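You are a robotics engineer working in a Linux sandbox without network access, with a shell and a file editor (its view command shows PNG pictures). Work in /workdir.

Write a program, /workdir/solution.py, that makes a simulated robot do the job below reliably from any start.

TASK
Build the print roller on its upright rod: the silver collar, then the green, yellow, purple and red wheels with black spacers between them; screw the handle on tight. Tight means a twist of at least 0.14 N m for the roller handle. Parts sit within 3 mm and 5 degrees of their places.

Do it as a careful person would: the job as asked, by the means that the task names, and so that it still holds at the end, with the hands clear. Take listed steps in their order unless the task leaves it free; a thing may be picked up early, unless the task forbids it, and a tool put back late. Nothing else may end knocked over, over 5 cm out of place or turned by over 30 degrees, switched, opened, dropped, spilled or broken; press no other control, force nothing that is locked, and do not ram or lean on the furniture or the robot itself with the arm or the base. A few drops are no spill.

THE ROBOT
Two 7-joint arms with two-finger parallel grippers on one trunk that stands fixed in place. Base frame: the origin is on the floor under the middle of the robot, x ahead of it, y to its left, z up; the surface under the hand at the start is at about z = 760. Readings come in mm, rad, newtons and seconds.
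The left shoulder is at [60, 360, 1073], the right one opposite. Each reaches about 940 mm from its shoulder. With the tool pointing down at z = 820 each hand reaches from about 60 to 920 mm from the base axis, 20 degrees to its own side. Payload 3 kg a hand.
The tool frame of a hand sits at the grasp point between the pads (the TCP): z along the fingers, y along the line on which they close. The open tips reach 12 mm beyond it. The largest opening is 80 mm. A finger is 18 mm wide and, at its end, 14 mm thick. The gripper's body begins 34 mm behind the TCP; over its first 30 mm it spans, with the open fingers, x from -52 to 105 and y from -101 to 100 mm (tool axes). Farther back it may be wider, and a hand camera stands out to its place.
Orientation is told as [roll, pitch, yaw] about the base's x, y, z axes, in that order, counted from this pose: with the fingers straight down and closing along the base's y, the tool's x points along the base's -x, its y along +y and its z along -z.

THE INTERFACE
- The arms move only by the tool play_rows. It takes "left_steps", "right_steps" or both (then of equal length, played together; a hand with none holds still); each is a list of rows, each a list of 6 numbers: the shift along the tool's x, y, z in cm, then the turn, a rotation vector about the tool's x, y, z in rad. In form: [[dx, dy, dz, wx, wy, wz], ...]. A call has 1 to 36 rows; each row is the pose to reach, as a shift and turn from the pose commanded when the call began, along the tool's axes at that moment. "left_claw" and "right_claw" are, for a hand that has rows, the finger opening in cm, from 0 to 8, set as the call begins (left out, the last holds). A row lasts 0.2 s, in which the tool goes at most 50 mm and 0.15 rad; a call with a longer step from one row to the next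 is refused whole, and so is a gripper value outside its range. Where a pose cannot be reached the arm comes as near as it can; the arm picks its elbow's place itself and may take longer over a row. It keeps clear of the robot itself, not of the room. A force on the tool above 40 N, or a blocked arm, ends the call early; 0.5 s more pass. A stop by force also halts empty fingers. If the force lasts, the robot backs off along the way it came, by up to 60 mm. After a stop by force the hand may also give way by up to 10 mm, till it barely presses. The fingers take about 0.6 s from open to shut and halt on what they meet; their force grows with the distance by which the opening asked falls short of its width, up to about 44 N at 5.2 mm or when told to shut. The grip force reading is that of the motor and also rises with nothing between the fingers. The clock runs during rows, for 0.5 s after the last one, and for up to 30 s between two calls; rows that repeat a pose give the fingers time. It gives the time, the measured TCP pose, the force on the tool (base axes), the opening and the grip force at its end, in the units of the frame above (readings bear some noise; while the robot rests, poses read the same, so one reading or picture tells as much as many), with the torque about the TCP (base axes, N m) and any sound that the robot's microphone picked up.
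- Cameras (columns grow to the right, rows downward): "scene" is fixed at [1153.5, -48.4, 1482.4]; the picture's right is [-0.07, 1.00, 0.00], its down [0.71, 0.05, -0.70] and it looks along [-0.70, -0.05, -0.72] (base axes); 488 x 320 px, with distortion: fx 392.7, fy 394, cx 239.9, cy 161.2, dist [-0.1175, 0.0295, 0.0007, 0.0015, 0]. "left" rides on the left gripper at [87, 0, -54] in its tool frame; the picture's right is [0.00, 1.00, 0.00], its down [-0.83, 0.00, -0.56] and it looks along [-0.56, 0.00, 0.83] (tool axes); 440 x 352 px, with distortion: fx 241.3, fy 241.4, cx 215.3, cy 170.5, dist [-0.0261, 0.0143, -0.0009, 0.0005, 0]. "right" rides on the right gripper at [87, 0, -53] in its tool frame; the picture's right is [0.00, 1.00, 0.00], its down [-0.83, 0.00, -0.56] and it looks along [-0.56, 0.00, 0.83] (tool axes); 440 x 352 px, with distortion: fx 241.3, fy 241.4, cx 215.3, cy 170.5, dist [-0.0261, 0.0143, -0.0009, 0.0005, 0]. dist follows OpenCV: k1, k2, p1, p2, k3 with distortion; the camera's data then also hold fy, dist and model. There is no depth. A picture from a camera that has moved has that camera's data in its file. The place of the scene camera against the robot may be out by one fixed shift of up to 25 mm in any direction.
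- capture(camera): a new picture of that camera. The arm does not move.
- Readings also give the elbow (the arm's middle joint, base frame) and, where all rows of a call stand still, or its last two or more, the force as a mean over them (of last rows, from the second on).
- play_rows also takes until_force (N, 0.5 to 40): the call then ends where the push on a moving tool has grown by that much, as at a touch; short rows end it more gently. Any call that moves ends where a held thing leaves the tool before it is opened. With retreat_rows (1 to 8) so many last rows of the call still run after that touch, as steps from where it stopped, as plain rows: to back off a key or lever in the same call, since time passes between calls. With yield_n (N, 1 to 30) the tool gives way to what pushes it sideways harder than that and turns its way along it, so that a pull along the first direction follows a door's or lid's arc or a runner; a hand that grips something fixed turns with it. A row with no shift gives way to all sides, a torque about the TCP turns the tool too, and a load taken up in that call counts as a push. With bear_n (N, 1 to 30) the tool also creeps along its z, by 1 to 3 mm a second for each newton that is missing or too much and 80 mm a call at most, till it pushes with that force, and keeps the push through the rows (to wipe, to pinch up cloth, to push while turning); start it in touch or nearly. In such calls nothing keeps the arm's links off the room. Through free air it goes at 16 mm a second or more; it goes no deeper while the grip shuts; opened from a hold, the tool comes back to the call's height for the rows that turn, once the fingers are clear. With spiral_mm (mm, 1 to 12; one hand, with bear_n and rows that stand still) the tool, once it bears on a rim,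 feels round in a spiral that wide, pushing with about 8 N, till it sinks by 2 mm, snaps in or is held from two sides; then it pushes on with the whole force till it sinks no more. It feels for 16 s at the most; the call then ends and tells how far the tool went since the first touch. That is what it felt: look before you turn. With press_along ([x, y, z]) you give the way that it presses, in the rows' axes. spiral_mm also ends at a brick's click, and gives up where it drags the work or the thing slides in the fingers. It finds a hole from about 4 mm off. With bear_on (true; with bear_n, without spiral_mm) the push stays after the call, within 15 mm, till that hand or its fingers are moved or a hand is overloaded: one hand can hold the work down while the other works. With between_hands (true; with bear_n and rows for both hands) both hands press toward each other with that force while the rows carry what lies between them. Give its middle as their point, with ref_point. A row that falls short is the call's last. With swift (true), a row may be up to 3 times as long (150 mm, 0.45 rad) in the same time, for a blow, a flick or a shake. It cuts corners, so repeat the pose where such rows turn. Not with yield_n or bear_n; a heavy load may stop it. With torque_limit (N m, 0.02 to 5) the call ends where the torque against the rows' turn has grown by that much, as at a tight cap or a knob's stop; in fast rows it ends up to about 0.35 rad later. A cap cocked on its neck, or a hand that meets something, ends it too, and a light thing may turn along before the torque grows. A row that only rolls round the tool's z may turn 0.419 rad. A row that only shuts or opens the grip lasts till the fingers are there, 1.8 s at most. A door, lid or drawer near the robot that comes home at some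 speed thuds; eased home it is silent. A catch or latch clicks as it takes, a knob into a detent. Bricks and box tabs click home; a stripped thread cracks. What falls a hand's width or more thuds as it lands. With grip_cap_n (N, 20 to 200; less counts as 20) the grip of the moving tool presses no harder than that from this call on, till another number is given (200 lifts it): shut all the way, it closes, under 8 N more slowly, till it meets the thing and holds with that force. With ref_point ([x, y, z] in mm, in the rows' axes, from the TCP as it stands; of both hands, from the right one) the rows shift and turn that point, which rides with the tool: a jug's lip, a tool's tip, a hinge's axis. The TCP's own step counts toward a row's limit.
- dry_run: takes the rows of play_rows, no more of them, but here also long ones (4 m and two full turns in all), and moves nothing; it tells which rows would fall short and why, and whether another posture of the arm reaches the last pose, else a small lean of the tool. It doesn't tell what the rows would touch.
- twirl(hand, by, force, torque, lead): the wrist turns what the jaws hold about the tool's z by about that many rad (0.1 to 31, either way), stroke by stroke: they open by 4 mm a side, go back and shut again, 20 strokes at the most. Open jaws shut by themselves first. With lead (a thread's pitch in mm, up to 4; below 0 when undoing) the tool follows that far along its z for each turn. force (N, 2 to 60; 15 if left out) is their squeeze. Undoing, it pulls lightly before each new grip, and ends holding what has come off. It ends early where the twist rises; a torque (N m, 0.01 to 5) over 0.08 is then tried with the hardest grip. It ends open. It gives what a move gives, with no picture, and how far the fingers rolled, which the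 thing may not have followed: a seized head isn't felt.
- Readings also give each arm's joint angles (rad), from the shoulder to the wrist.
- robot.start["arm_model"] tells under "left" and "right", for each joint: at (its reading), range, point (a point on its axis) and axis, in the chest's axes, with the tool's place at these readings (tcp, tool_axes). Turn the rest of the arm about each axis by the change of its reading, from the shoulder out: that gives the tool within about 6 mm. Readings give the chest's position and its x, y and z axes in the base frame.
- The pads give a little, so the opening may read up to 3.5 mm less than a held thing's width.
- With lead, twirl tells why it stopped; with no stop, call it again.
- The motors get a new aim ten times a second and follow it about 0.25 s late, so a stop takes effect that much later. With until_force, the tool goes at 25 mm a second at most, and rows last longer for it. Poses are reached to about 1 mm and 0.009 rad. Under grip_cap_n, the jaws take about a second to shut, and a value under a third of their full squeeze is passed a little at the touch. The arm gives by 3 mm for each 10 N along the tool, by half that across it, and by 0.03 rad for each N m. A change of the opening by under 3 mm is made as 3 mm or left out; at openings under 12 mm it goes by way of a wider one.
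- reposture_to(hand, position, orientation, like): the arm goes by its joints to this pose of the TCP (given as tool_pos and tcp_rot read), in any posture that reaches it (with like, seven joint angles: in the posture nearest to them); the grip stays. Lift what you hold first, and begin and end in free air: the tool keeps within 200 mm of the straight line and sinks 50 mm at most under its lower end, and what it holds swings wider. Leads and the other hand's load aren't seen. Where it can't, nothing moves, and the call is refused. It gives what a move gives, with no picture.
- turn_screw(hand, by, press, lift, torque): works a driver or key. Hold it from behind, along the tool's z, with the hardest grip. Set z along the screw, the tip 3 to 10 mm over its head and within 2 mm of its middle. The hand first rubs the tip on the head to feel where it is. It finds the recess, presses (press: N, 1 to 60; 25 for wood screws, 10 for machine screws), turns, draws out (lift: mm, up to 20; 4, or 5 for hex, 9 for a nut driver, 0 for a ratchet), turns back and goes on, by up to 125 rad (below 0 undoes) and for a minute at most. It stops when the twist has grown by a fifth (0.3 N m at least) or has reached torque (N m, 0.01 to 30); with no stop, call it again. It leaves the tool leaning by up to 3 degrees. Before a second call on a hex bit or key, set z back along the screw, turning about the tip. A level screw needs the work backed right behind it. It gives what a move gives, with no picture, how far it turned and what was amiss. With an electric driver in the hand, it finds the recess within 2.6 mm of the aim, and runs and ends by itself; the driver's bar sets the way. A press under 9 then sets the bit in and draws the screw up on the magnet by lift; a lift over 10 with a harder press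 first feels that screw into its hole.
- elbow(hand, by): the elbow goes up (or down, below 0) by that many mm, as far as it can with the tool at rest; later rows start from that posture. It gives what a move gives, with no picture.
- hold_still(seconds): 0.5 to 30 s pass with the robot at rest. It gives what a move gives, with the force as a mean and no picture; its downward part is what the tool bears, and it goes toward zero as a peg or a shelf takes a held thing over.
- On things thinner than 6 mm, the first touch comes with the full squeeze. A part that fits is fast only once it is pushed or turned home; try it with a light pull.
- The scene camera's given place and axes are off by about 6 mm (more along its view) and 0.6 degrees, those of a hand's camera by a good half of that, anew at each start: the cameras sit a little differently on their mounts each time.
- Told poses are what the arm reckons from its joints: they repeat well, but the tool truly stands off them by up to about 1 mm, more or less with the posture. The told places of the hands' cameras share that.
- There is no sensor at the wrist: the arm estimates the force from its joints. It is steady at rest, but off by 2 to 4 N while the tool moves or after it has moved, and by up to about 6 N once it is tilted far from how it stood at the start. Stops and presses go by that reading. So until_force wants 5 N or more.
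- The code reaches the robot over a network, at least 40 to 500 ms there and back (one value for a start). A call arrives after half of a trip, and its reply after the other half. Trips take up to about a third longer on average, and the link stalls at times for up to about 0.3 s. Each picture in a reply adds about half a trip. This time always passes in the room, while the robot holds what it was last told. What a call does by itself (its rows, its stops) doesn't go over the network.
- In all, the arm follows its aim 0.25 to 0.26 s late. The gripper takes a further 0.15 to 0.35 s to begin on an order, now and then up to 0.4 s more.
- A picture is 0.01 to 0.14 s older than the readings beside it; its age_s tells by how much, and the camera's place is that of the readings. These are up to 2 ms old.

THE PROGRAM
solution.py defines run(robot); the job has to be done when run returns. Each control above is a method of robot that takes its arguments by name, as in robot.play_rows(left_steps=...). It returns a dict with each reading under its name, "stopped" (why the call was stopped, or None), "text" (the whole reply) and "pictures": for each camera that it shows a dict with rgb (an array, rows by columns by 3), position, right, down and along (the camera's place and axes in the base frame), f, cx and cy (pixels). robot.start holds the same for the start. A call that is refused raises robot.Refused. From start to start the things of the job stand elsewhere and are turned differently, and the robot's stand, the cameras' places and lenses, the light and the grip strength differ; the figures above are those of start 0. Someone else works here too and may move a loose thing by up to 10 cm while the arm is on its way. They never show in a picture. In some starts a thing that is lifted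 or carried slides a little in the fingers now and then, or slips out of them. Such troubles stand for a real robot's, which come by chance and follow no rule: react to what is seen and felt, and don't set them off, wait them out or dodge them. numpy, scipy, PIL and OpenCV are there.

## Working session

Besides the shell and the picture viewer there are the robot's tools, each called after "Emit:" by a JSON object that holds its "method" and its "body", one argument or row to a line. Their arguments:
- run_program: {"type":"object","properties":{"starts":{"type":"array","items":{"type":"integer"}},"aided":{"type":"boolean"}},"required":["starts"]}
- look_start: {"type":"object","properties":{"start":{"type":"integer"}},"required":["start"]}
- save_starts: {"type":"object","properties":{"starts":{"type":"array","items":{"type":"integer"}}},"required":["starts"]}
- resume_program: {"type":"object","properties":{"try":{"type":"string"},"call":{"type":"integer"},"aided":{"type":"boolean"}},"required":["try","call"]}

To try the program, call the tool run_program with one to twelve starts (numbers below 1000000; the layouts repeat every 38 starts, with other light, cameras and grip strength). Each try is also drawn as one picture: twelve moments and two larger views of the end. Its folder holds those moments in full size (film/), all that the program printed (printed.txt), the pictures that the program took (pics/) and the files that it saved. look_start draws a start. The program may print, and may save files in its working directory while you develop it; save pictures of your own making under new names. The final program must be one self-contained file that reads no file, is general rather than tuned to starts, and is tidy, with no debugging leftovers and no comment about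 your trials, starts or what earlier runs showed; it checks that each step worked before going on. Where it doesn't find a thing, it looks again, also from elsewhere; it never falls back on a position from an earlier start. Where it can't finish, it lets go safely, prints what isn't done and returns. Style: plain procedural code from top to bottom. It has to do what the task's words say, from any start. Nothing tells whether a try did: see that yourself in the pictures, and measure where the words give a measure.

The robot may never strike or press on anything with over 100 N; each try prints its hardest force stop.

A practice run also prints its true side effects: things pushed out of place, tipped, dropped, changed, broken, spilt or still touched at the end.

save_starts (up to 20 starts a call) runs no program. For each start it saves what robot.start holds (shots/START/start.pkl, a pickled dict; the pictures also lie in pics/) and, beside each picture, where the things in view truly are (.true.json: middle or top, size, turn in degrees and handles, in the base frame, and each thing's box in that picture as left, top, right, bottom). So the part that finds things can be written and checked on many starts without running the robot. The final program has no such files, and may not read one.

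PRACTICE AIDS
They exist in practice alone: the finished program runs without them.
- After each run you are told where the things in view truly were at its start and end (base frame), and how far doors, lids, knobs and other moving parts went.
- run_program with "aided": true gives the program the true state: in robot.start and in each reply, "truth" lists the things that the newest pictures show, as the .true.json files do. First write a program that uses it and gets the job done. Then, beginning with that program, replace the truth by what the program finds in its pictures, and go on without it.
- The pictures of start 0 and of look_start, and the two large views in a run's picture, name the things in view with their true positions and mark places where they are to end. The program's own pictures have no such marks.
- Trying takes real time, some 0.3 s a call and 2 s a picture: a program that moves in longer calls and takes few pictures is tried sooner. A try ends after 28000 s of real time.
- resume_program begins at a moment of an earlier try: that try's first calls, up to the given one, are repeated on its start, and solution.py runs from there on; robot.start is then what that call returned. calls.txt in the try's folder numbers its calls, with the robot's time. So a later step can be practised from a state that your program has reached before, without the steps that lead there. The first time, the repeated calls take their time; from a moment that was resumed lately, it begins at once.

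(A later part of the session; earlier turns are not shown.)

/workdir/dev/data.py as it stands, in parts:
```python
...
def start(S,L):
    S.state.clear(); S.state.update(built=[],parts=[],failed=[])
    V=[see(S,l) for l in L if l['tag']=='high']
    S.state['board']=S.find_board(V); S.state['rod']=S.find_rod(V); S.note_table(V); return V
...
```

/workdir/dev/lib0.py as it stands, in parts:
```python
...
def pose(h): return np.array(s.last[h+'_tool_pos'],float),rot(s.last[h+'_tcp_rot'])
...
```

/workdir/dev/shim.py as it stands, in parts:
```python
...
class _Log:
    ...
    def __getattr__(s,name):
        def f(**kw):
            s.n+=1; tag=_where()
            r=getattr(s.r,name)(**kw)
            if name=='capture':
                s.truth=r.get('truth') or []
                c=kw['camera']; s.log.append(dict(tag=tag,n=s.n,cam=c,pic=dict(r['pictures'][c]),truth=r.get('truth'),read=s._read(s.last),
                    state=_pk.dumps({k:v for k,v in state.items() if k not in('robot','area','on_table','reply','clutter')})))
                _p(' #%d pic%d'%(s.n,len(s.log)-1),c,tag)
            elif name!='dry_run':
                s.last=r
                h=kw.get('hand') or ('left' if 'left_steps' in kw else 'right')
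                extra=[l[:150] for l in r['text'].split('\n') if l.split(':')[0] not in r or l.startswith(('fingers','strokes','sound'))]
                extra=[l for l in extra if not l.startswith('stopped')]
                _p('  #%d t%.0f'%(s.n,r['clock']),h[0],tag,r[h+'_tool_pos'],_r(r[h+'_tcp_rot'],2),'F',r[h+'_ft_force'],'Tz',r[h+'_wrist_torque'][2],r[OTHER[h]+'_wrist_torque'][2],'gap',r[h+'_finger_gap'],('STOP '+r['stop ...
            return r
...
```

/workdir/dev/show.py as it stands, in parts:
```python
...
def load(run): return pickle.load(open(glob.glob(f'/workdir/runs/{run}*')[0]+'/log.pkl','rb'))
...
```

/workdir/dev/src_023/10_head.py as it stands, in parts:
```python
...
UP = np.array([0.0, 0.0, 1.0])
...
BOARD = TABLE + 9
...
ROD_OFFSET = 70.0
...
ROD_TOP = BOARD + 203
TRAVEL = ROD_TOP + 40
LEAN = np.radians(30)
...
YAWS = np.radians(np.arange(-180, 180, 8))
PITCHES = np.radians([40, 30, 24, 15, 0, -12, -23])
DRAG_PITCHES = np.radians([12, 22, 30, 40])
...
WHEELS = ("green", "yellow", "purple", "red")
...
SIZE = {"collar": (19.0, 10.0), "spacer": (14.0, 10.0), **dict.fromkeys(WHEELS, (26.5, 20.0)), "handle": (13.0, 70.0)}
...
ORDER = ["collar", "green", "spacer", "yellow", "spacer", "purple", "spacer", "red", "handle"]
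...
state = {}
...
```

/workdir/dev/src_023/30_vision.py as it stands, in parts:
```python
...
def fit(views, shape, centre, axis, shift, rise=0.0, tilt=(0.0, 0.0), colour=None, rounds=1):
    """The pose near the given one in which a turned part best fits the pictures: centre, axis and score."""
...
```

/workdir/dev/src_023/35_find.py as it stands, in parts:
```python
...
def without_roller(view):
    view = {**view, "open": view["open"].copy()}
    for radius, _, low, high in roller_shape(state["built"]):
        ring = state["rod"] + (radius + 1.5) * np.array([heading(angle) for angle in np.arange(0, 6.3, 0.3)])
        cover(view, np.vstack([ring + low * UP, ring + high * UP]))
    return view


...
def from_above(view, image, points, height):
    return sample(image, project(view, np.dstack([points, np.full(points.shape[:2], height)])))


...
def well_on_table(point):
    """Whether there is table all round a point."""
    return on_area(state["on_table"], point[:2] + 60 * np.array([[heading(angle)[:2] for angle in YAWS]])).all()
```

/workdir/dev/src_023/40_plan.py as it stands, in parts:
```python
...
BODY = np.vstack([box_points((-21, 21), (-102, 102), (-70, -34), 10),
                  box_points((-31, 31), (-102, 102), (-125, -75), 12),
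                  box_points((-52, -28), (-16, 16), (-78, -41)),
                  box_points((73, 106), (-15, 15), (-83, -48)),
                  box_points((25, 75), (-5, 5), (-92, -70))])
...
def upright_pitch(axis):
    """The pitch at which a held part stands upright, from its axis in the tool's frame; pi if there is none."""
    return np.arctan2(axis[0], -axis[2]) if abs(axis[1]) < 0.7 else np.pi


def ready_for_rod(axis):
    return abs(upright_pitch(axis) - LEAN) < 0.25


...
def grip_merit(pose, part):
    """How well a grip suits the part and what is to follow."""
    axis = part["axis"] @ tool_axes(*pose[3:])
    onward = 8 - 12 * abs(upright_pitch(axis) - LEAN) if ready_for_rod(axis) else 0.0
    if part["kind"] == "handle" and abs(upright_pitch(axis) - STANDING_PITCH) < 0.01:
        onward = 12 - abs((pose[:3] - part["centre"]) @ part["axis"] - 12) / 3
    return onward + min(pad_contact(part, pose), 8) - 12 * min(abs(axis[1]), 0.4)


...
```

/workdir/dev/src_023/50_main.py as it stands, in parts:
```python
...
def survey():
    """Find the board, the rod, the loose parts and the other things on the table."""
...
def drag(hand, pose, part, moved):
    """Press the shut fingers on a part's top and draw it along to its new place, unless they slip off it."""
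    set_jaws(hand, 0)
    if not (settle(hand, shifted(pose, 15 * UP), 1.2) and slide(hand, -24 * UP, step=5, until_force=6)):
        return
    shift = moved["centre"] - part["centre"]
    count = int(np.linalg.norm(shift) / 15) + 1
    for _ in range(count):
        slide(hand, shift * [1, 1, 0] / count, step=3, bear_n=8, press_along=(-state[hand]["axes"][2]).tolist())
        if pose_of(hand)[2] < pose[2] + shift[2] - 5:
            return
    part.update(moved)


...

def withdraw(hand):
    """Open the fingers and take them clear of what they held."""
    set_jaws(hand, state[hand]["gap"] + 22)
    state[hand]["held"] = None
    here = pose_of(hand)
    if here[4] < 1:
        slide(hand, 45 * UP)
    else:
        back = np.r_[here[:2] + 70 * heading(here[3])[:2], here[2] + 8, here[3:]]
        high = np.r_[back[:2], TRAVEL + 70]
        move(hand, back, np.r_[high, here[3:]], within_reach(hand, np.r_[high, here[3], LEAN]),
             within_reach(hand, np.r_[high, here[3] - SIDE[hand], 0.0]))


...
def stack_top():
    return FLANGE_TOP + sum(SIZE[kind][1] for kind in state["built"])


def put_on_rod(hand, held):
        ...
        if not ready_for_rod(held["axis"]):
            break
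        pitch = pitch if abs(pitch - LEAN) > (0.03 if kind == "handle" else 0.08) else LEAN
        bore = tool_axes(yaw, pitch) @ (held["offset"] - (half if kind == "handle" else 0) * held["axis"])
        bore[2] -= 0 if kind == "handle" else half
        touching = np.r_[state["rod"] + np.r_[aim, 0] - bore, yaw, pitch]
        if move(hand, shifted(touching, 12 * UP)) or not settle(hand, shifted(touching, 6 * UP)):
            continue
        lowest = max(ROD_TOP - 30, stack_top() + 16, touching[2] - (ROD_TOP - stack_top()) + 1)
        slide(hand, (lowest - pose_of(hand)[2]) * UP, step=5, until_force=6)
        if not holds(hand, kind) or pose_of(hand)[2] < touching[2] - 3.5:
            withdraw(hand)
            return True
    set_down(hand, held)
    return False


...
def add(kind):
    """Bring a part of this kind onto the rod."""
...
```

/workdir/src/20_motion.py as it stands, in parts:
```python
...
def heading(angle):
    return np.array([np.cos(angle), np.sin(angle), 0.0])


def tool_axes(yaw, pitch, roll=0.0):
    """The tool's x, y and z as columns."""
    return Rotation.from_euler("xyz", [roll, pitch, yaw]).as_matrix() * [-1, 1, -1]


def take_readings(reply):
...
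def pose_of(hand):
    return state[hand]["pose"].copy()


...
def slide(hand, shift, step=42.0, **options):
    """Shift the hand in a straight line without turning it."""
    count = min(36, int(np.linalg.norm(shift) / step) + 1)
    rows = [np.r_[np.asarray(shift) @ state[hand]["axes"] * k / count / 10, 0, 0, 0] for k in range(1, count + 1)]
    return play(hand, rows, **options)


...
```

View /workdir/runs/023_start19/film.png

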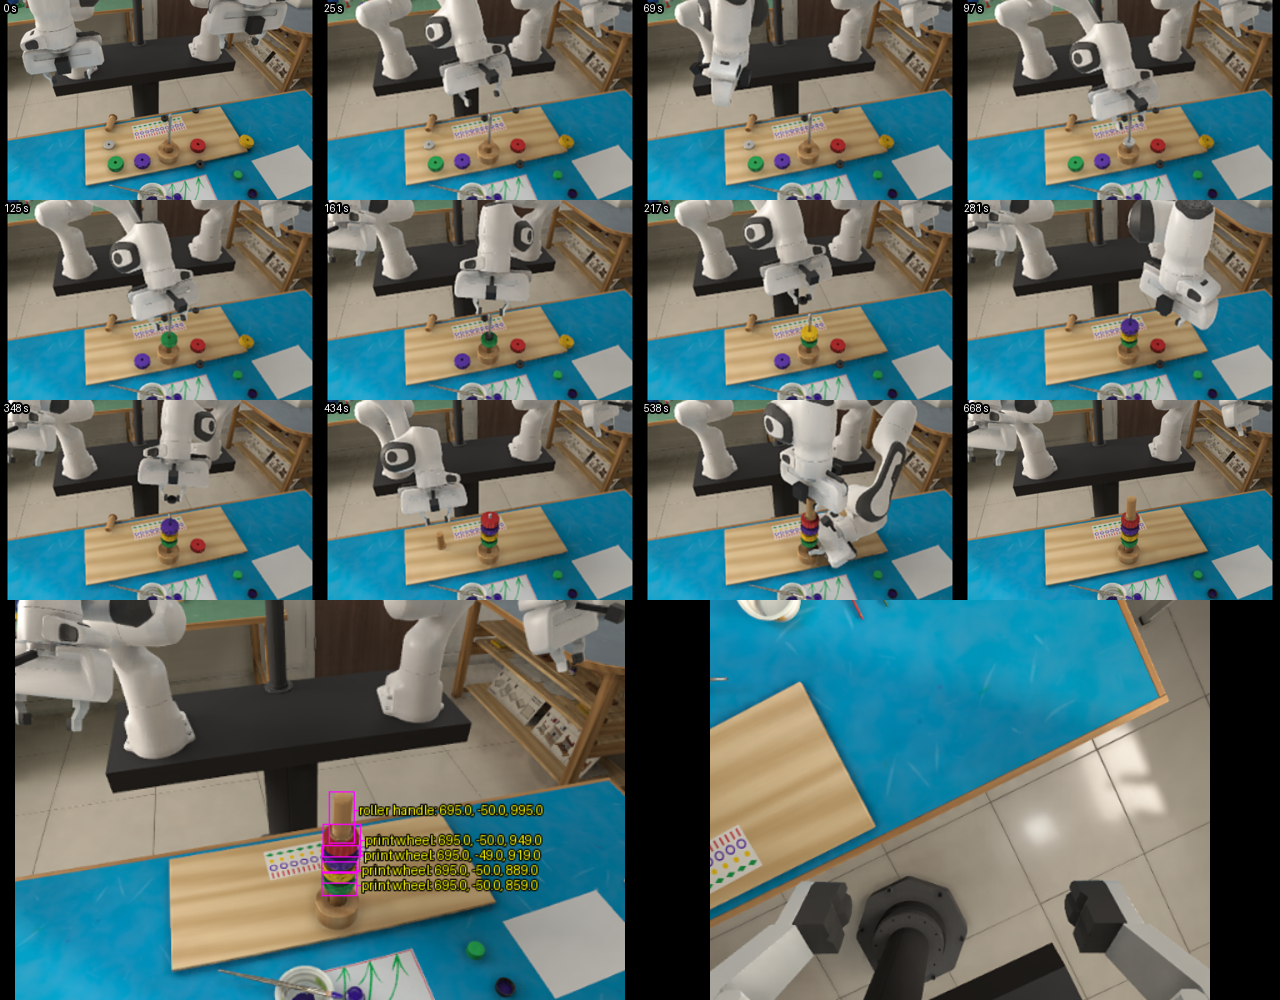

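```bash
cd /workdir; sed -n 183,216p runs/023_start19/dbg.txt | grep -v PARTS | cut -c1-200; echo; grep -h "drag<" runs/023_start9/dbg.txt runs/023_start4/dbg.txt | cut -c1-150; grep -l "drag<" runs/02[01]_*/dbg.txt
```

```text
 #131 pic32 left hover_over<take<add
DRAG to [768.1, 68.3, 765.0] spacer left [765.58, 36.28, 789.55, 1.19, 0.52] clear 4.2 score 0.81 [0.41, 0.02, 0.91] err [1.1, -0.6, 0.1] tilt 25
  #132 t281 l hover_over<take<add [764.2, 36.1, 1012.5] [-0.0, -0.0, -1.06] F [0.3, 1.6, 0.6] Tz -0.11 0.15 gap 39.6  
  #133 t286 l hover_over<take<add [749.9, 43.5, 1011.5] [0.0, 0.51, 0.99] F [0.0, 0.5, -2.6] Tz -0.2 0.23 gap 39.6  
  #134 t288 l hover_over<take<add [766.2, 37.0, 834.7] [0.0, 0.52, 1.19] F [1.1, -1.0, -0.8] Tz -0.16 0.27 gap 39.6  
 #135 pic33 left hover_over<take<add
DRAG to [763.8, 91.8, 765.0] spacer left [763.1, 37.31, 787.95, -2.72, 0.21] clear 3.7 score 0.74 [0.35, 0.01, 0.93] err [-0.3, 0.3, -0.3] tilt 25
  #136 t293 l set_jaws<drag<take [766.0, 36.9, 834.8] [0.0, 0.52, 1.19] F [1.1, -0.9, -0.6] Tz -0.16 0.27 gap 0.0  
  #137 t294 l settle<drag<take [764.4, 37.5, 803.9] [0.0, 0.52, 1.19] F [0.4, -0.6, -2.3] Tz -0.22 0.16 gap 0.0  
  #138 t296 l slide<drag<take [765.2, 37.5, 788.1] [0.0, 0.52, 1.19] F [0.6, -0.6, -0.6] Tz -0.03 0.08 gap 0.0 STOP stopped in row 5 (left hand): the force on the tool changed by as much as was asked;
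  #139 t298 l slide<drag<take [769.4, 42.5, 787.1] [-0.0, 0.53, 1.19] F [-4.2, -4.8, 8.2] Tz 0.05 0.16 gap 0.0  
  #140 t299 l slide<drag<take [774.9, 51.3, 787.4] [0.0, 0.53, 1.19] F [-4.5, -5.3, 9.5] Tz -0.16 0.16 gap 0.0  
  #141 t300 l slide<drag<take [777.5, 57.5, 784.9] [0.0, 0.52, 1.19] F [-1.3, -0.6, 1.1] Tz -0.02 0.19 gap 2.6 STOP stopped in row 3 (left hand): the force on the tool passed its limit at 40 N (the re
  #142 t301 l slide<take<add [777.1, 57.2, 832.9] [0.0, 0.52, 1.19] F [1.4, -0.6, -1.6] Tz -0.2 0.1 gap 0.0  
GRIP spacer left [768.08, 68.33, 775.12, -2.86, 0.26] clear 3.6 score 0.81 [0.0, 0.0, 1.0] err [16.1, 25.3, -5.0] tilt 25
  #143 t307 l hover_over<take<add [774.1, 61.2, 1013.2] [0.0, 0.0, -0.43] F [-1.2, 0.2, 1.0] Tz -0.16 0.18 gap 47.9  
  #144 t312 l hover_over<take<add [767.6, 67.9, 1011.4] [0.0, 0.28, -2.66] F [-1.0, 1.2, 0.0] Tz -0.11 0.09 gap 47.9  
  #145 t314 l hover_over<take<add [768.4, 68.0, 820.5] [-0.0, 0.26, -2.86] F [-0.6, 0.8, -0.5] Tz -0.08 0.07 gap 47.9  
 #146 pic34 left hover_over<take<add
DRAG to [767.6, 85.5, 765.0] spacer left [766.38, 58.08, 783.61, -2.86, 0.21] clear 4.8 score 0.76 [0.0, 0.0, 1.0] err [1.3, -0.7, 0.0] tilt 0
  #147 t320 l set_jaws<drag<take [768.4, 68.4, 820.7] [-0.0, 0.26, -2.86] F [-0.7, 0.8, -0.4] Tz -0.06 0.06 gap 0.0  
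  #148 t321 l settle<drag<take [765.9, 57.9, 798.8] [0.0, 0.21, -2.86] F [-0.5, 1.1, -0.2] Tz -0.12 0.08 gap 0.0  
  #149 t323 l slide<drag<take [766.9, 57.9, 783.8] [0.0, 0.21, -2.86] F [0.0, 0.0, -0.1] Tz -0.05 0.08 gap 0.0 STOP stopped in row 5 (left hand): the force on the tool changed by as much as was asked;
  #150 t324 l slide<drag<take [769.5, 65.0, 783.9] [0.01, 0.21, -2.86] F [-1.1, -2.4, 8.7] Tz -0.04 0.07 gap 0.0  
  #151 t326 l slide<drag<take [772.0, 75.0, 783.8] [0.01, 0.21, -2.86] F [-2.1, -2.9, 8.7] Tz -0.12 0.08 gap 0.0  
  #152 t327 l slide<drag<take [774.9, 85.1, 783.5] [0.0, 0.21, -2.86] F [-1.9, -2.5, 7.5] Tz -0.18 0.08 gap 0.0  
  #153 t329 l slide<take<add [773.5, 86.7, 823.3] [0.0, 0.21, -2.86] F [-0.4, 1.3, 0.6] Tz -0.08 0.04 gap 0.0  
GRIP spacer left [767.57, 85.45, 776.09, -3.42, 0.52] clear 4.0 score 0.76 [0.0, 0.0, 1.0] err [8.6, 28.5, 0.0] tilt 0
  #154 t334 l hover_over<take<add [768.0, 86.5, 820.6] [-0.0, 0.52, 2.86] F [-1.4, -0.9, -0.3] Tz -0.11 0.11 gap 47.9  
 #155 pic35 left hover_over<take<add

  #26 t96 l set_jaws<drag<take [714.0, 43.2, 836.0] [0.0, 0.7, 1.19] F [0.3, -1.5, -0.9] Tz -0.04 -0.16 gap 0.0  
  #27 t97 l settle<drag<take [711.4, 41.4, 805.6] [-0.0, 0.52, 1.04] F [1.0, -1.1, -1.1] Tz -0.22 -0.17 gap 0.0  
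  #28 t99 l slide<drag<take [711.6, 41.2, 790.2] [0.0, 0.52, 1.04] F [1.2, 1.4, -1.2] Tz -0.21 -0.17 gap 0.0 STOP stopped in row 5 (left hand): the fo
  #29 t101 l slide<drag<take [717.5, 49.7, 787.9] [0.0, 0.53, 1.05] F [-2.2, -4.3, 9.0] Tz -0.04 -0.14 gap 0.0  
  #30 t102 l slide<drag<take [724.3, 61.8, 788.0] [0.0, 0.52, 1.05] F [-4.8, -4.1, 9.4] Tz -0.06 -0.14 gap 0.0  
  #31 t104 l slide<drag<take [730.6, 73.3, 787.8] [0.0, 0.52, 1.04] F [-1.7, -4.8, 7.3] Tz -0.13 -0.12 gap 0.0  
  #32 t106 l slide<drag<take [739.0, 88.1, 783.9] [0.0, 0.52, 1.05] F [2.9, -0.3, 2.8] Tz -0.19 -0.12 gap 0.0  
  #33 t108 l slide<drag<take [745.4, 98.8, 779.8] [0.0, 0.52, 1.05] F [0.9, -0.4, 4.3] Tz -0.06 -0.12 gap 0.0  
  #34 t110 l slide<drag<take [750.9, 109.5, 776.0] [0.0, 0.52, 1.04] F [-0.8, -3.5, 4.7] Tz -0.13 -0.13 gap 0.0  
  #173 t394 r set_jaws<drag<take [648.1, -230.0, 837.2] [0.0, 0.2, 3.0] F [-0.4, -0.7, -2.1] Tz 0.21 0.22 gap 0.0  
  #174 t395 r settle<drag<take [651.3, -229.1, 807.8] [0.0, 0.22, 3.0] F [-0.1, -0.5, -2.1] Tz 0.05 0.17 gap 0.0  
  #175 t397 r slide<drag<take [651.4, -229.2, 792.8] [0.0, 0.21, 3.0] F [0.3, -1.5, 1.1] Tz 0.11 0.24 gap 0.0 STOP stopped in row 5 (right hand): the 
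  #176 t399 r slide<drag<take [656.7, -238.5, 792.6] [-0.0, 0.22, 3.0] F [-2.0, 4.2, 8.3] Tz 0.14 0.22 gap 0.0  
  #177 t401 r slide<drag<take [662.5, -252.9, 789.9] [-0.0, 0.21, 3.0] F [0.5, 0.8, 3.2] Tz 0.15 0.27 gap 0.0  
  #178 t402 r slide<drag<take [666.5, -266.6, 783.5] [0.0, 0.21, 3.0] F [-1.2, -1.2, 4.3] Tz 0.08 0.25 gap 0.0  
  #179 t404 r slide<drag<take [672.4, -277.1, 783.6] [-0.0, 0.22, 3.0] F [-0.3, 1.2, 6.8] Tz 0.21 0.25 gap 0.0  
  #180 t406 r slide<drag<take [677.7, -289.7, 783.7] [-0.0, 0.22, 3.0] F [-1.7, 0.7, 7.2] Tz 0.16 0.24 gap 0.0  
  #181 t408 r slide<drag<take [682.4, -301.9, 783.4] [-0.0, 0.22, 3.0] F [-0.4, 1.3, 9.3] Tz 0.09 0.24 gap 0.0  
runs/020_start14/dbg.txt
runs/020_start22/dbg.txt
runs/020_start9/dbg.txt
runs/021_start14/dbg.txt
runs/021_start22/dbg.txt
runs/021_start9/dbg.txt
```

```bash
cd /workdir; cat > /tmp/v.py <<'E'
import sys; sys.path.insert(0,'/workdir/dev')
from data import *
import cv2
L=pickle.load(open('/workdir/runs/023_start19/log.pkl','rb'))
ims=[cv2.resize(np.asarray(L[i]['pic']['rgb']),None,fx=1.5,fy=1.5) for i in (33,34)]
cv2.imwrite('/tmp/a.png',np.hstack(ims)[...,::-1])
for i in (33,34,35):
    print([(t['name'],t['centre'],t.get('tilt')) for t in L[i]['truth'] if 'spacer' in t['name'] or 'wheel' in t['name']])
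E
python3 /tmp/v.py; ls runs/023_start19/film; grep -n "^#*141\|^141" runs/023_start19/calls.txt | cut -c1-600
```

```text
[('print wheel', [695.0, -50.0, 859.0], 0), ('spacer ring', [695.0, -50.0, 874.0], 0), ('print wheel', [695.0, -50.0, 889.0], 0), ('spacer ring', [695.0, -50.0, 904.0], 0), ('print wheel', [695.0, -50.0, 919.0], 0), ('spacer ring', [752.0, 43.0, 770.0], 25), ('print wheel', [685.0, 60.0, 779.0], 0)]
[('print wheel', [695.0, -50.0, 859.0], 0), ('spacer ring', [695.0, -50.0, 874.0], 0), ('print wheel', [695.0, -50.0, 889.0], 0), ('spacer ring', [695.0, -50.0, 904.0], 0), ('print wheel', [695.0, -50.0, 919.0], 0), ('spacer ring', [759.0, 57.0, 765.0], 0), ('print wheel', [685.0, 60.0, 779.0], 0)]
[('print wheel', [695.0, -50.0, 859.0], 0), ('spacer ring', [695.0, -50.0, 874.0], 0), ('print wheel', [695.0, -50.0, 889.0], 0), ('spacer ring', [695.0, -50.0, 904.0], 0), ('print wheel', [695.0, -50.0, 919.0], 0), ('spacer ring', [767.0, 85.0, 765.0], 0), ('print wheel', [685.0, 60.0, 779.0], 0)]
00_0s.png
01_25s.png
02_69s.png
03_97s.png
04_125s.png
05_161s.png
06_217s.png
07_281s.png
08_348s.png
09_434s.png
10_538s.png
11_668s.png
141:141 300.4 s play_rows
```

View /tmp/a.png

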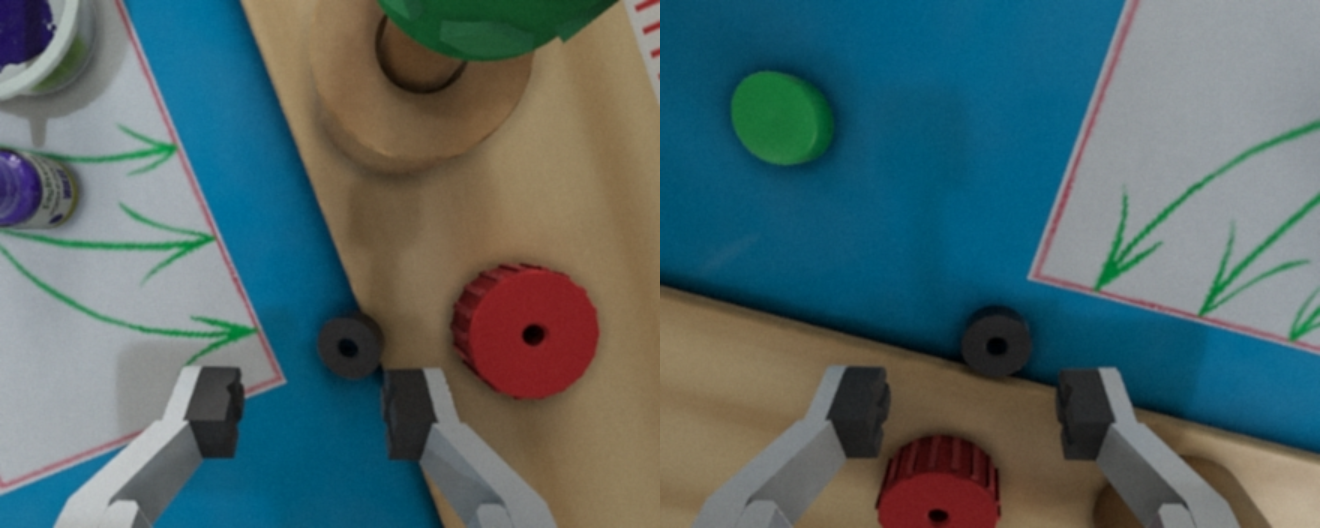

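```bash
cd /workdir; grep -ihE "sound|thud|crack|click|knock" runs/023_start*/dbg.txt | sed 's/.*\(withdraw\|drag\|pinch\|stroke_handle\|put_on_rod\)/\1/' | cut -c1-200 | head -20; echo; grep -ohE "\['[^]]*\]" runs/023_start*/dbg.txt | cut -c1-80 | sed 's/[0-9.-]\+/N/g' | sort | uniq -c | sort -rn | head; grep -E "put_on_rod" runs/023_start20/dbg.txt | cut -c1-150 | head -24; awk 'length>125' src/*.py | wc -l; awk 'length>120' src/*.py | wc -l
```

```text
  #28 t81 r put_on_rod<add [648.2, -61.0, 994.1] [-0.0, 0.53, -2.93] F [-0.3, -0.1, -1.5] Tz 0.1 0.27 gap 36.1  
 #29 pic9 right put_on_rod<add
  #30 t83 r put_on_rod<add [695.9, -50.7, 998.5] [0.0, 0.52, -2.93] F [0.1, 0.9, -0.5] Tz 0.09 0.32 gap 36.1  
  #31 t84 r settle<put_on_rod<add [697.0, -50.2, 993.5] [-0.0, 0.52, -2.93] F [0.8, 0.2, -1.3] Tz 0.26 0.27 gap 36.1  
  #32 t84 r settle<put_on_rod<add [696.3, -50.9, 993.4] [-0.0, 0.52, -2.93] F [-0.1, 0.6, -1.5] Tz 0.02 0.29 gap 36.1  
  #33 t88 r slide<put_on_rod<add [696.0, -51.0, 942.3] [-0.0, 0.52, -2.93] F [1.1, -1.7, -0.1] Tz 0.31 0.29 gap 36.1  
  #34 t89 r set_jaws<withdraw<put_on_rod [695.9, -50.8, 941.9] [-0.0, 0.52, -2.93] F [1.3, 0.3, -0.9] Tz 0.27 0.26 gap 58.2  
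  #35 t90 r slide<withdraw<put_on_rod [695.6, -50.9, 986.8] [-0.0, 0.52, -2.93] F [1.4, 2.1, -1.2] Tz -0.12 0.29 gap 58.2  
  #45 t111 r put_on_rod<add [648.2, -61.0, 998.3] [0.0, 0.53, -2.94] F [0.0, 0.9, -1.1] Tz 0.3 0.26 gap 51.8  
 #46 pic13 right put_on_rod<add
  #47 t113 r put_on_rod<add [695.2, -50.8, 999.1] [0.0, 0.53, -2.93] F [0.5, 1.4, -1.5] Tz 0.1 0.11 gap 51.8  
  #48 t114 r settle<put_on_rod<add [697.0, -51.8, 995.1] [-0.0, 0.52, -2.93] F [-1.0, 0.2, -1.0] Tz 0.05 0.12 gap 51.8  
  #49 t114 r settle<put_on_rod<add [695.6, -50.7, 994.3] [-0.0, 0.52, -2.94] F [0.6, 0.6, -2.5] Tz 0.25 0.14 gap 51.8  
  #50 t118 r slide<put_on_rod<add [695.6, -50.6, 942.2] [-0.0, 0.52, -2.94] F [0.5, 1.0, -0.1] Tz 0.03 0.06 gap 51.8  
  #51 t120 r set_jaws<withdraw<put_on_rod [695.6, -50.8, 942.0] [-0.0, 0.52, -2.94] F [1.4, 0.7, -0.2] Tz 0.11 0.06 gap 73.6  
  #52 t121 r slide<withdraw<put_on_rod [695.8, -51.3, 987.2] [-0.0, 0.52, -2.94] F [-0.3, 1.2, -1.4] Tz 0.05 0.07 gap 73.6  
  #62 t140 r put_on_rod<add [649.6, -61.7, 993.2] [-0.0, 0.52, -2.93] F [0.1, 0.6, -1.6] Tz 0.17 0.33 gap 26.8  
 #63 pic17 right put_on_rod<add
  #64 t142 r put_on_rod<add [696.5, -50.5, 1000.6] [0.0, 0.53, -2.93] F [1.1, 2.2, -2.3] Tz -0.2 0.41 gap 26.8  
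  #65 t143 r settle<put_on_rod<add [697.5, -50.9, 994.2] [0.0, 0.53, -2.93] F [0.1, -0.1, -0.9] Tz 0.29 0.28 gap 26.8  
  #66 t144 r settle<put_on_rod<add [696.5, -50.6, 994.3] [-0.0, 0.52, -2.93] F [0.8, 0.4, -1.8] Tz 0.23 0.29 gap 26.8  
  #67 t147 r slide<put_on_rod<add [696.9, -50.0, 941.9] [-0.0, 0.52, -2.93] F [0.8, 0.2, -0.3] Tz 0.36 0.32 gap 26.8  
  #68 t149 r set_jaws<withdraw<put_on_rod [696.9, -50.0, 942.0] [-0.0, 0.52, -2.93] F [1.0, 0.3, -0.2] Tz 0.35 0.29 gap 48.9  
  #69 t150 r slide<withdraw<put_on_rod [696.6, -50.8, 986.6] [-0.0, 0.52, -2.93] F [1.6, -0.2, -1.4] Tz 0.21 0.2 gap 48.9  
2
8
```

```bash
cd /workdir; python3 - <<'E'
import pickle,glob,collections
c=collections.Counter()
for f in glob.glob('runs/023_start*/log.pkl'):
    for l in pickle.load(open(f,'rb')):
        c.update(l['read'].keys())
print(c)
E
grep -rhiE "thud|sound" runs/*/printed.txt runs/*/dbg.txt runs/*/calls.txt 2>/dev/null | cut -c1-260 | head -8; awk 'length>120{print FILENAME":"FNR": "$0}' src/*.py
```

```text
Counter({'stopped': 602, 'clock': 602, 'left_tool_pos': 602, 'left_tcp_rot': 602, 'left_ft_force': 602, 'left_wrist_torque': 602, 'left_finger_gap': 602, 'left_grasp_force': 602, 'left_joint angles': 602, 'left_elbow': 602, 'right_tool_pos': 602, 'right_tcp_rot': 602, 'right_ft_force': 602, 'right_wrist_torque': 602, 'right_finger_gap': 602, 'right_grasp_force': 602, 'right_joint angles': 602, 'right_elbow': 602, 'chest position': 602, 'chest axes': 602, "right joints allow a turn about the tool's z of": 310, "left joints allow a turn about the tool's z of": 292, 'stops so far': 17})
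src/10_head.py:38: SHAPE = {"collar": [(18.8, 4.5, -5, 5)], "spacer": [(13.7, 4.6, -5, 5)], **dict.fromkeys(WHEELS, [(24.7, 4.3, -10, 10)]),
src/20_motion.py:123:     """Go to a pose: straight up, across over the rod's top, straight down. Wide turns are made with the hand upright."""
src/35_find.py:117:     tip, _, score = fit([view], [(3.3, 0, -0.1, 0), (4.0, 0, -1.1, -1)], state["rod"], UP, shift, colour="collar", rounds=3)
src/35_find.py:208:     left, top, width, height = cv2.boundingRect((from_above(view, view["open"], state["area"], BOARD) > 0) * state["on_table"])
src/40_plan.py:87:     """For each layer: how far the points lie beside it and above it, whether it is the ground, and whether it is sure."""
src/50_main.py:44:     state["board"] = (state["rod"] - np.sign((state["rod"][:2] - middle) @ heading(turn)[:2]) * ROD_OFFSET * heading(turn))[:2], turn
src/50_main.py:254:     ring = project(view, seat + SIZE[kind][1] / 2 * UP + 11 * np.array([heading(angle) for angle in np.arange(0, 6.3, 0.2)]))
src/50_main.py:321:     """Turn the handle by one stroke, in a grip that slips before the thread takes harm. Gives the angle and the twist."""
```

```bash
cd /workdir; cat > solution.py <<'E'
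def run(robot):
    r=robot.play_rows(right_steps=[[0]*6]*3,right_claw=5.8)
    print([l[:160] for l in r['text'].split('\n') if not l.startswith(('left','right_','chest'))])
E
```

```text
(no output)
```

Emit:
{"method": "resume_program", "body": {
  "try": "023_start20",
  "call": 33
}}

```text
start 20: the program ran to its end; ended at 89 s after 1 calls; force stops 0; side effects: none; picture: runs/024_start20/film.png
truly, at the start (base frame, mm): collar middle [602.0, -237.0, 774.0], turned 20.0 degrees; print wheel middle [695.0, -250.0, 779.0], turned -90.0 degrees; spacer ring middle [557.0, -170.0, 774.0], turned -86.0 degrees; print wheel middle [693.0, 214.0, 779.0], turned 30.0 degrees; spacer ring middle [546.0, 18.0, 774.0], turned 123.0 degrees; print wheel middle [695.0, -160.0, 779.0], turned -90.0 degrees; spacer ring middle [577.0, -76.0, 774.0], turned 94.0 degrees; print wheel middle [698.0, 115.0, 779.0], turned -19.0 degrees; roller handle middle [732.0, -316.0, 782.0], turned -109.0 degrees; roller work board middle [625.0, -50.0, 782.0], turned -90.0 degrees; roller rod middle [695.0, -50.0, 870.0], turned -90.0 degrees
truly, at the end (base frame, mm): collar middle [695.0, -50.0, 844.0], turned 30.0 degrees; print wheel middle [695.0, -250.0, 779.0], turned -90.0 degrees; spacer ring middle [557.0, -170.0, 774.0], turned -86.0 degrees; print wheel middle [693.0, 214.0, 779.0], turned 30.0 degrees; spacer ring middle [546.0, 18.0, 774.0], turned 123.0 degrees; print wheel middle [695.0, -160.0, 779.0], turned -90.0 degrees; spacer ring middle [577.0, -76.0, 774.0], turned 94.0 degrees; print wheel middle [698.0, 115.0, 779.0], turned -19.0 degrees; roller handle middle [732.0, -316.0, 782.0], turned -109.0 degrees; roller rod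 middle [695.0, -50.0, 870.0], turned -90.0 degrees; roller work board middle [625.0, -50.0, 782.0], turned -90.0 degrees; wide flat paintbrush middle [813.0, -170.0, 794.0], turned 65.0 degrees; violet paint jar middle [855.0, -67.0, 779.0], turned -98.0 degrees; mixing cup middle [832.0, -136.0, 775.0], turned -90.0 degrees; grass painting middle [861.0, -50.0, 760.0], its own corners [[787.0, 53.0, 760.0], [790.0, -158.0, 760.0], [938.0, -154.0, 760.0], [937.0, 55.0, 760.0]], 100% lying open; bottle cap middle [820.0, 150.0, 766.0], turned -90.0 degrees
truly, parts that move: pen drawer slides from 0 (shut) to 320 (open) mm: 0 at the start, 0 to 0 on the way, 0 at the end; spare paint drawer slides from 0 (shut) to 320 (open) mm: 0 at the start, 0 to 0 on the way, 0 at the end
['clock: 89.3', "right joints allow a turn about the tool's z of: [5.585, -1.396]", 'heard: thud']
```

```bash
cd /workdir; grep -h "^HELD" runs/023_start*/dbg.txt runs/021_start*/dbg.txt | grep -v handle | sed -E 's/HELD (\w+) (\w+) .* pitch (-?[0-9]+).*/\1 \3/' | awk '{k=($1=="collar"||$1=="spacer")?$1:"wheel"; print k, int(($2+2.5)/5)*5}' | sort | uniq -c; grep -h "^GRIP" runs/023_start*/dbg.txt | sed -E 's/GRIP (\w+) .*, (-?[0-9.]+)\] clear.*/\2/' | sort | uniq -c; grep -h "^HELD" runs/023_start20/dbg.txt | cut -c1-120 | head -8; grep -c "slide<put_on_rod" runs/023_start*/dbg.txt | tr '\n' ' '
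```

```text
     47 collar 30
      2 collar 35
      1 collar 45
      2 spacer -10
      1 spacer -20
      1 spacer 0
      2 spacer 25
    141 spacer 30
      3 spacer 35
      1 spacer 40
      2 spacer 50
      1 wheel -20
      2 wheel -25
      6 wheel 25
    185 wheel 30
      6 wheel 40
      1 wheel 50
      1 -0.25
      3 -0.27
      2 -0.28
      1 -0.3
      1 -0.32
      3 -0.33
      5 -0.34
      2 -0.35
      1 -0.36
      2 -0.37
      2 -0.38
      9 -0.4
      1 -0.41
      1 0.0
      3 0.26
     10 0.42
    220 0.52
      1 0.7
HELD collar True [-5.6, -0.2, 8.7] pitch 30 tilt 2 err [0.3, 0.2, -0.1] tilt 0
HELD collar True [-5.9, 0.3, 8.4] pitch 29 tilt 2 err [-0.5, -0.5, -0.1] tilt 1
HELD green True [-3.4, 0.1, 5.5] pitch 30 tilt 0 err [0.1, -0.4, -0.4] tilt 0
HELD green True [-2.9, 0.2, 5.6] pitch 31 tilt 1 err [0.6, -0.1, 1.0] tilt 0
HELD spacer True [-5.7, -0.1, 9.4] pitch 31 tilt 1 err [0.2, -0.3, -0.1] tilt 0
HELD spacer True [-6.9, -0.2, 8.9] pitch 32 tilt 2 err [0.0, 0.2, 0.0] tilt 1
HELD yellow True [-2.3, 0.3, 5.4] pitch 30 tilt 1 err [0.9, 0.3, -0.1] tilt 0
HELD yellow True [-2.4, 0.6, 6.0] pitch 30 tilt 1 err [1.2, -1.0, 0.4] tilt 0
runs/023_start11/dbg.txt:9 runs/023_start15/dbg.txt:9 runs/023_start16/dbg.txt:9 runs/023_start19/dbg.txt:9 runs/023_start20/dbg.txt:9 runs/023_start21/dbg.txt:9 runs/023_start22/dbg.txt:9 runs/023_start24/dbg.txt:9 runs/023_start4/dbg.txt:9 runs/023_start5/dbg.txt:9 runs/023_start8/dbg.txt:9 runs/023_start9/dbg.txt:9 
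```

```bash
cd /workdir; python3 - <<'E'
def sub(p,a,b):
    s=open(p).read(); assert s.count(a)==1,(p,a,s.count(a)); open(p,'w').write(s.replace(a,b))
H,M,F,P,Z='src/10_head.py','src/20_motion.py','src/35_find.py','src/40_plan.py','src/50_main.py'
sub(H,'PITCHES = np.radians([40, 30,','PITCHES = np.radians([43, 30,')
sub(H,'''SHAPE = {"collar": [(18.8, 4.5, -5, 5)], "spacer": [(13.7, 4.6, -5, 5)], **dict.fromkeys(WHEELS, [(24.7, 4.3, -10, 10)]),
         "handle": [(16.3, 4.3, -35, -31), (13.0, 0, -31, 34)]}
WHEEL_FACE = [(24.7, 4.3, 9, 10)]
''','''SHAPE = {"collar": [(18.8, 4.5, -5, 5)],
         "spacer": [(13.7, 4.6, -5, 5)],
         **dict.fromkeys(WHEELS, [(24.7, 4.3, -10, 10)]),
         "handle": [(16.3, 4.3, -35, -31), (13.0, 0, -31, 34)]}
WHEEL_FACE = [(24.7, 4.3, 9, 10)]
ROD_TIP = [(3.3, 0, -0.1, 0), (4.0, 0, -1.1, -1)]
''')
sub(M,'"""Go to a pose: straight up, across over the rod\'s top, straight down. Wide turns are made with the hand upright."""',
 '"""Go to a pose: up, across over the rod\'s top, and down. Wide turns are made with the hand upright."""')
sub(F,'fit([view], [(3.3, 0, -0.1, 0), (4.0, 0, -1.1, -1)], state["rod"]','fit([view], ROD_TIP, state["rod"]')
sub(F,'''    left, top, width, height = cv2.boundingRect((from_above(view, view["open"], state["area"], BOARD) > 0) * state["on_table"])
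''','''    shown = from_above(view, view["open"], state["area"], BOARD) > 0
    left, top, width, height = cv2.boundingRect(shown * state["on_table"])
''')
sub(P,'"""For each layer: how far the points lie beside it and above it, whether it is the ground, and whether it is sure."""',
 '"""For each layer: how far the points lie beside and above it, whether it is ground, and whether it is sure."""')
sub(Z,'''    state["board"] = (state["rod"] - np.sign((state["rod"][:2] - middle) @ heading(turn)[:2]) * ROD_OFFSET * heading(turn))[:2], turn
''','''    across = heading(turn)[:2]
    state["board"] = state["rod"][:2] - np.sign((state["rod"][:2] - middle) @ across) * ROD_OFFSET * across, turn
''')
sub(Z,'''seat + SIZE[kind][1] / 2 * UP + 11 * np.array([heading(angle) for angle in np.arange(0, 6.3, 0.2)]))''','''seat + SIZE[kind][1] / 2 * UP + circle(11))''')
sub(F,'''        ring = state["rod"] + (radius + 1.5) * np.array([heading(angle) for angle in np.arange(0, 6.3, 0.3)])
''','''        ring = state["rod"] + circle(radius + 1.5)
''')
sub(F,'''point[:2] + 60 * np.array([[heading(angle)[:2] for angle in YAWS]])).all()''','''(point + circle(60))[None, :, :2]).all()''')
sub(M,'''def tool_axes(''','''def circle(radius):
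    return radius * np.array([heading(angle) for angle in YAWS])


def tool_axes(''')
sub(Z,'"""Turn the handle by one stroke, in a grip that slips before the thread takes harm. Gives the angle and the twist."""',
 '"""Turn the handle by one stroke, in a grip that slips before the thread takes harm. Gives angle and twist."""')
sub(Z,'''        slide(hand, shift * [1, 1, 0] / count, step=3, bear_n=8, press_along=(-state[hand]["axes"][2]).tolist())
        if pose_of(hand)[2] < pose[2] + shift[2] - 5:
''','''        down = -state[hand]["axes"][2]
        stopped = slide(hand, shift * [1, 1, 0] / count, step=3, bear_n=8, press_along=down.tolist())
        if stopped or pose_of(hand)[2] < pose[2] + shift[2] - 5:
''')
sub(P,'''    return abs(upright_pitch(axis) - LEAN) < 0.25
''','''    return np.radians(16) < upright_pitch(axis) < np.radians(50)


def depth_on_rod(held, pitch):
    """How far below the rod's tip the hand can go with a threaded part before the tip meets the gripper's body."""
    axes = tool_axes(0, pitch)
    body = BODY @ axes.T
    return body[np.abs(body[:, 0] - axes[0] @ held["offset"]) < 6.5, 2].min() - 9
''')
sub(P,'''    """How well a grip suits the part and what is to follow."""
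    axis = part["axis"] @ tool_axes(*pose[3:])
    onward = 8 - 12 * abs(upright_pitch(axis) - LEAN) if ready_for_rod(axis) else 0.0
''','''    """How well a grip suits the part and what is to follow; a steep one carries the first parts far down the rod."""
    axis, best = part["axis"] @ tool_axes(*pose[3:]), PITCHES[0] if part["kind"] in ORDER[:2] else LEAN
    onward = 8 - 12 * abs(upright_pitch(axis) - best) if ready_for_rod(axis) else 0.0
''')
sub(Z,'''        lowest = max(ROD_TOP - 30, stack_top() + 16, touching[2] - (ROD_TOP - stack_top()) + 1)
''','''        lowest = max(ROD_TOP - depth_on_rod(held, pitch), stack_top() + 16, touching[2] - (ROD_TOP - stack_top()) + 1)
''')
sub(Z,'''            withdraw(hand)
            return True
''','''            withdraw(hand, max(45, TRAVEL - pose_of(hand)[2]))
            return True
''')
sub(Z,'def withdraw(hand):','def withdraw(hand, rise=45):')
sub(Z,'slide(hand, 45 * UP)','slide(hand, rise * UP)')
sub('dev/shim.py',"l.startswith(('fingers','strokes','sound'))]","l.startswith(('fingers','strokes','sound','heard'))]")
E
cat > /tmp/exp.py <<'E'

def run(robot):
    state.clear()
    state.update(robot=robot, arms=robot.start["arm_model"], chest=robot.start["chest position"], built=[], parts=[], failed=[])
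    take_readings(robot.start)
    survey()
    for kind in ORDER[:3]:
        add(kind)
        state["built"].append(kind)
E
dev/build.sh src/*.py /tmp/exp.py dev/shim.py; python3 - <<'E'
import sys; sys.path.insert(0,'/workdir')
import solution as S, numpy as np
for p in (16,24,30,36,38,40,43,46,50):
    q=np.radians(p); print(p,[round(S.depth_on_rod({'offset':np.array([-11*np.sin(q)+dx,0,11*np.cos(q)])},q)) for dx in (-3,-1.5,0,1.5,3)])
E
```

```text
16 [25, 25, 25, 27, 27]
24 [27, 27, 27, 27, 27]
30 [27, 27, 27, 31, 31]
36 [31, 31, 31, 31, 31]
38 [31, 31, 31, 31, 77]
40 [31, 31, 31, 81, 81]
43 [30, 81, 85, 85, 85]
46 [85, 85, 89, 89, 85]
50 [85, 85, 82, 82, 82]
```

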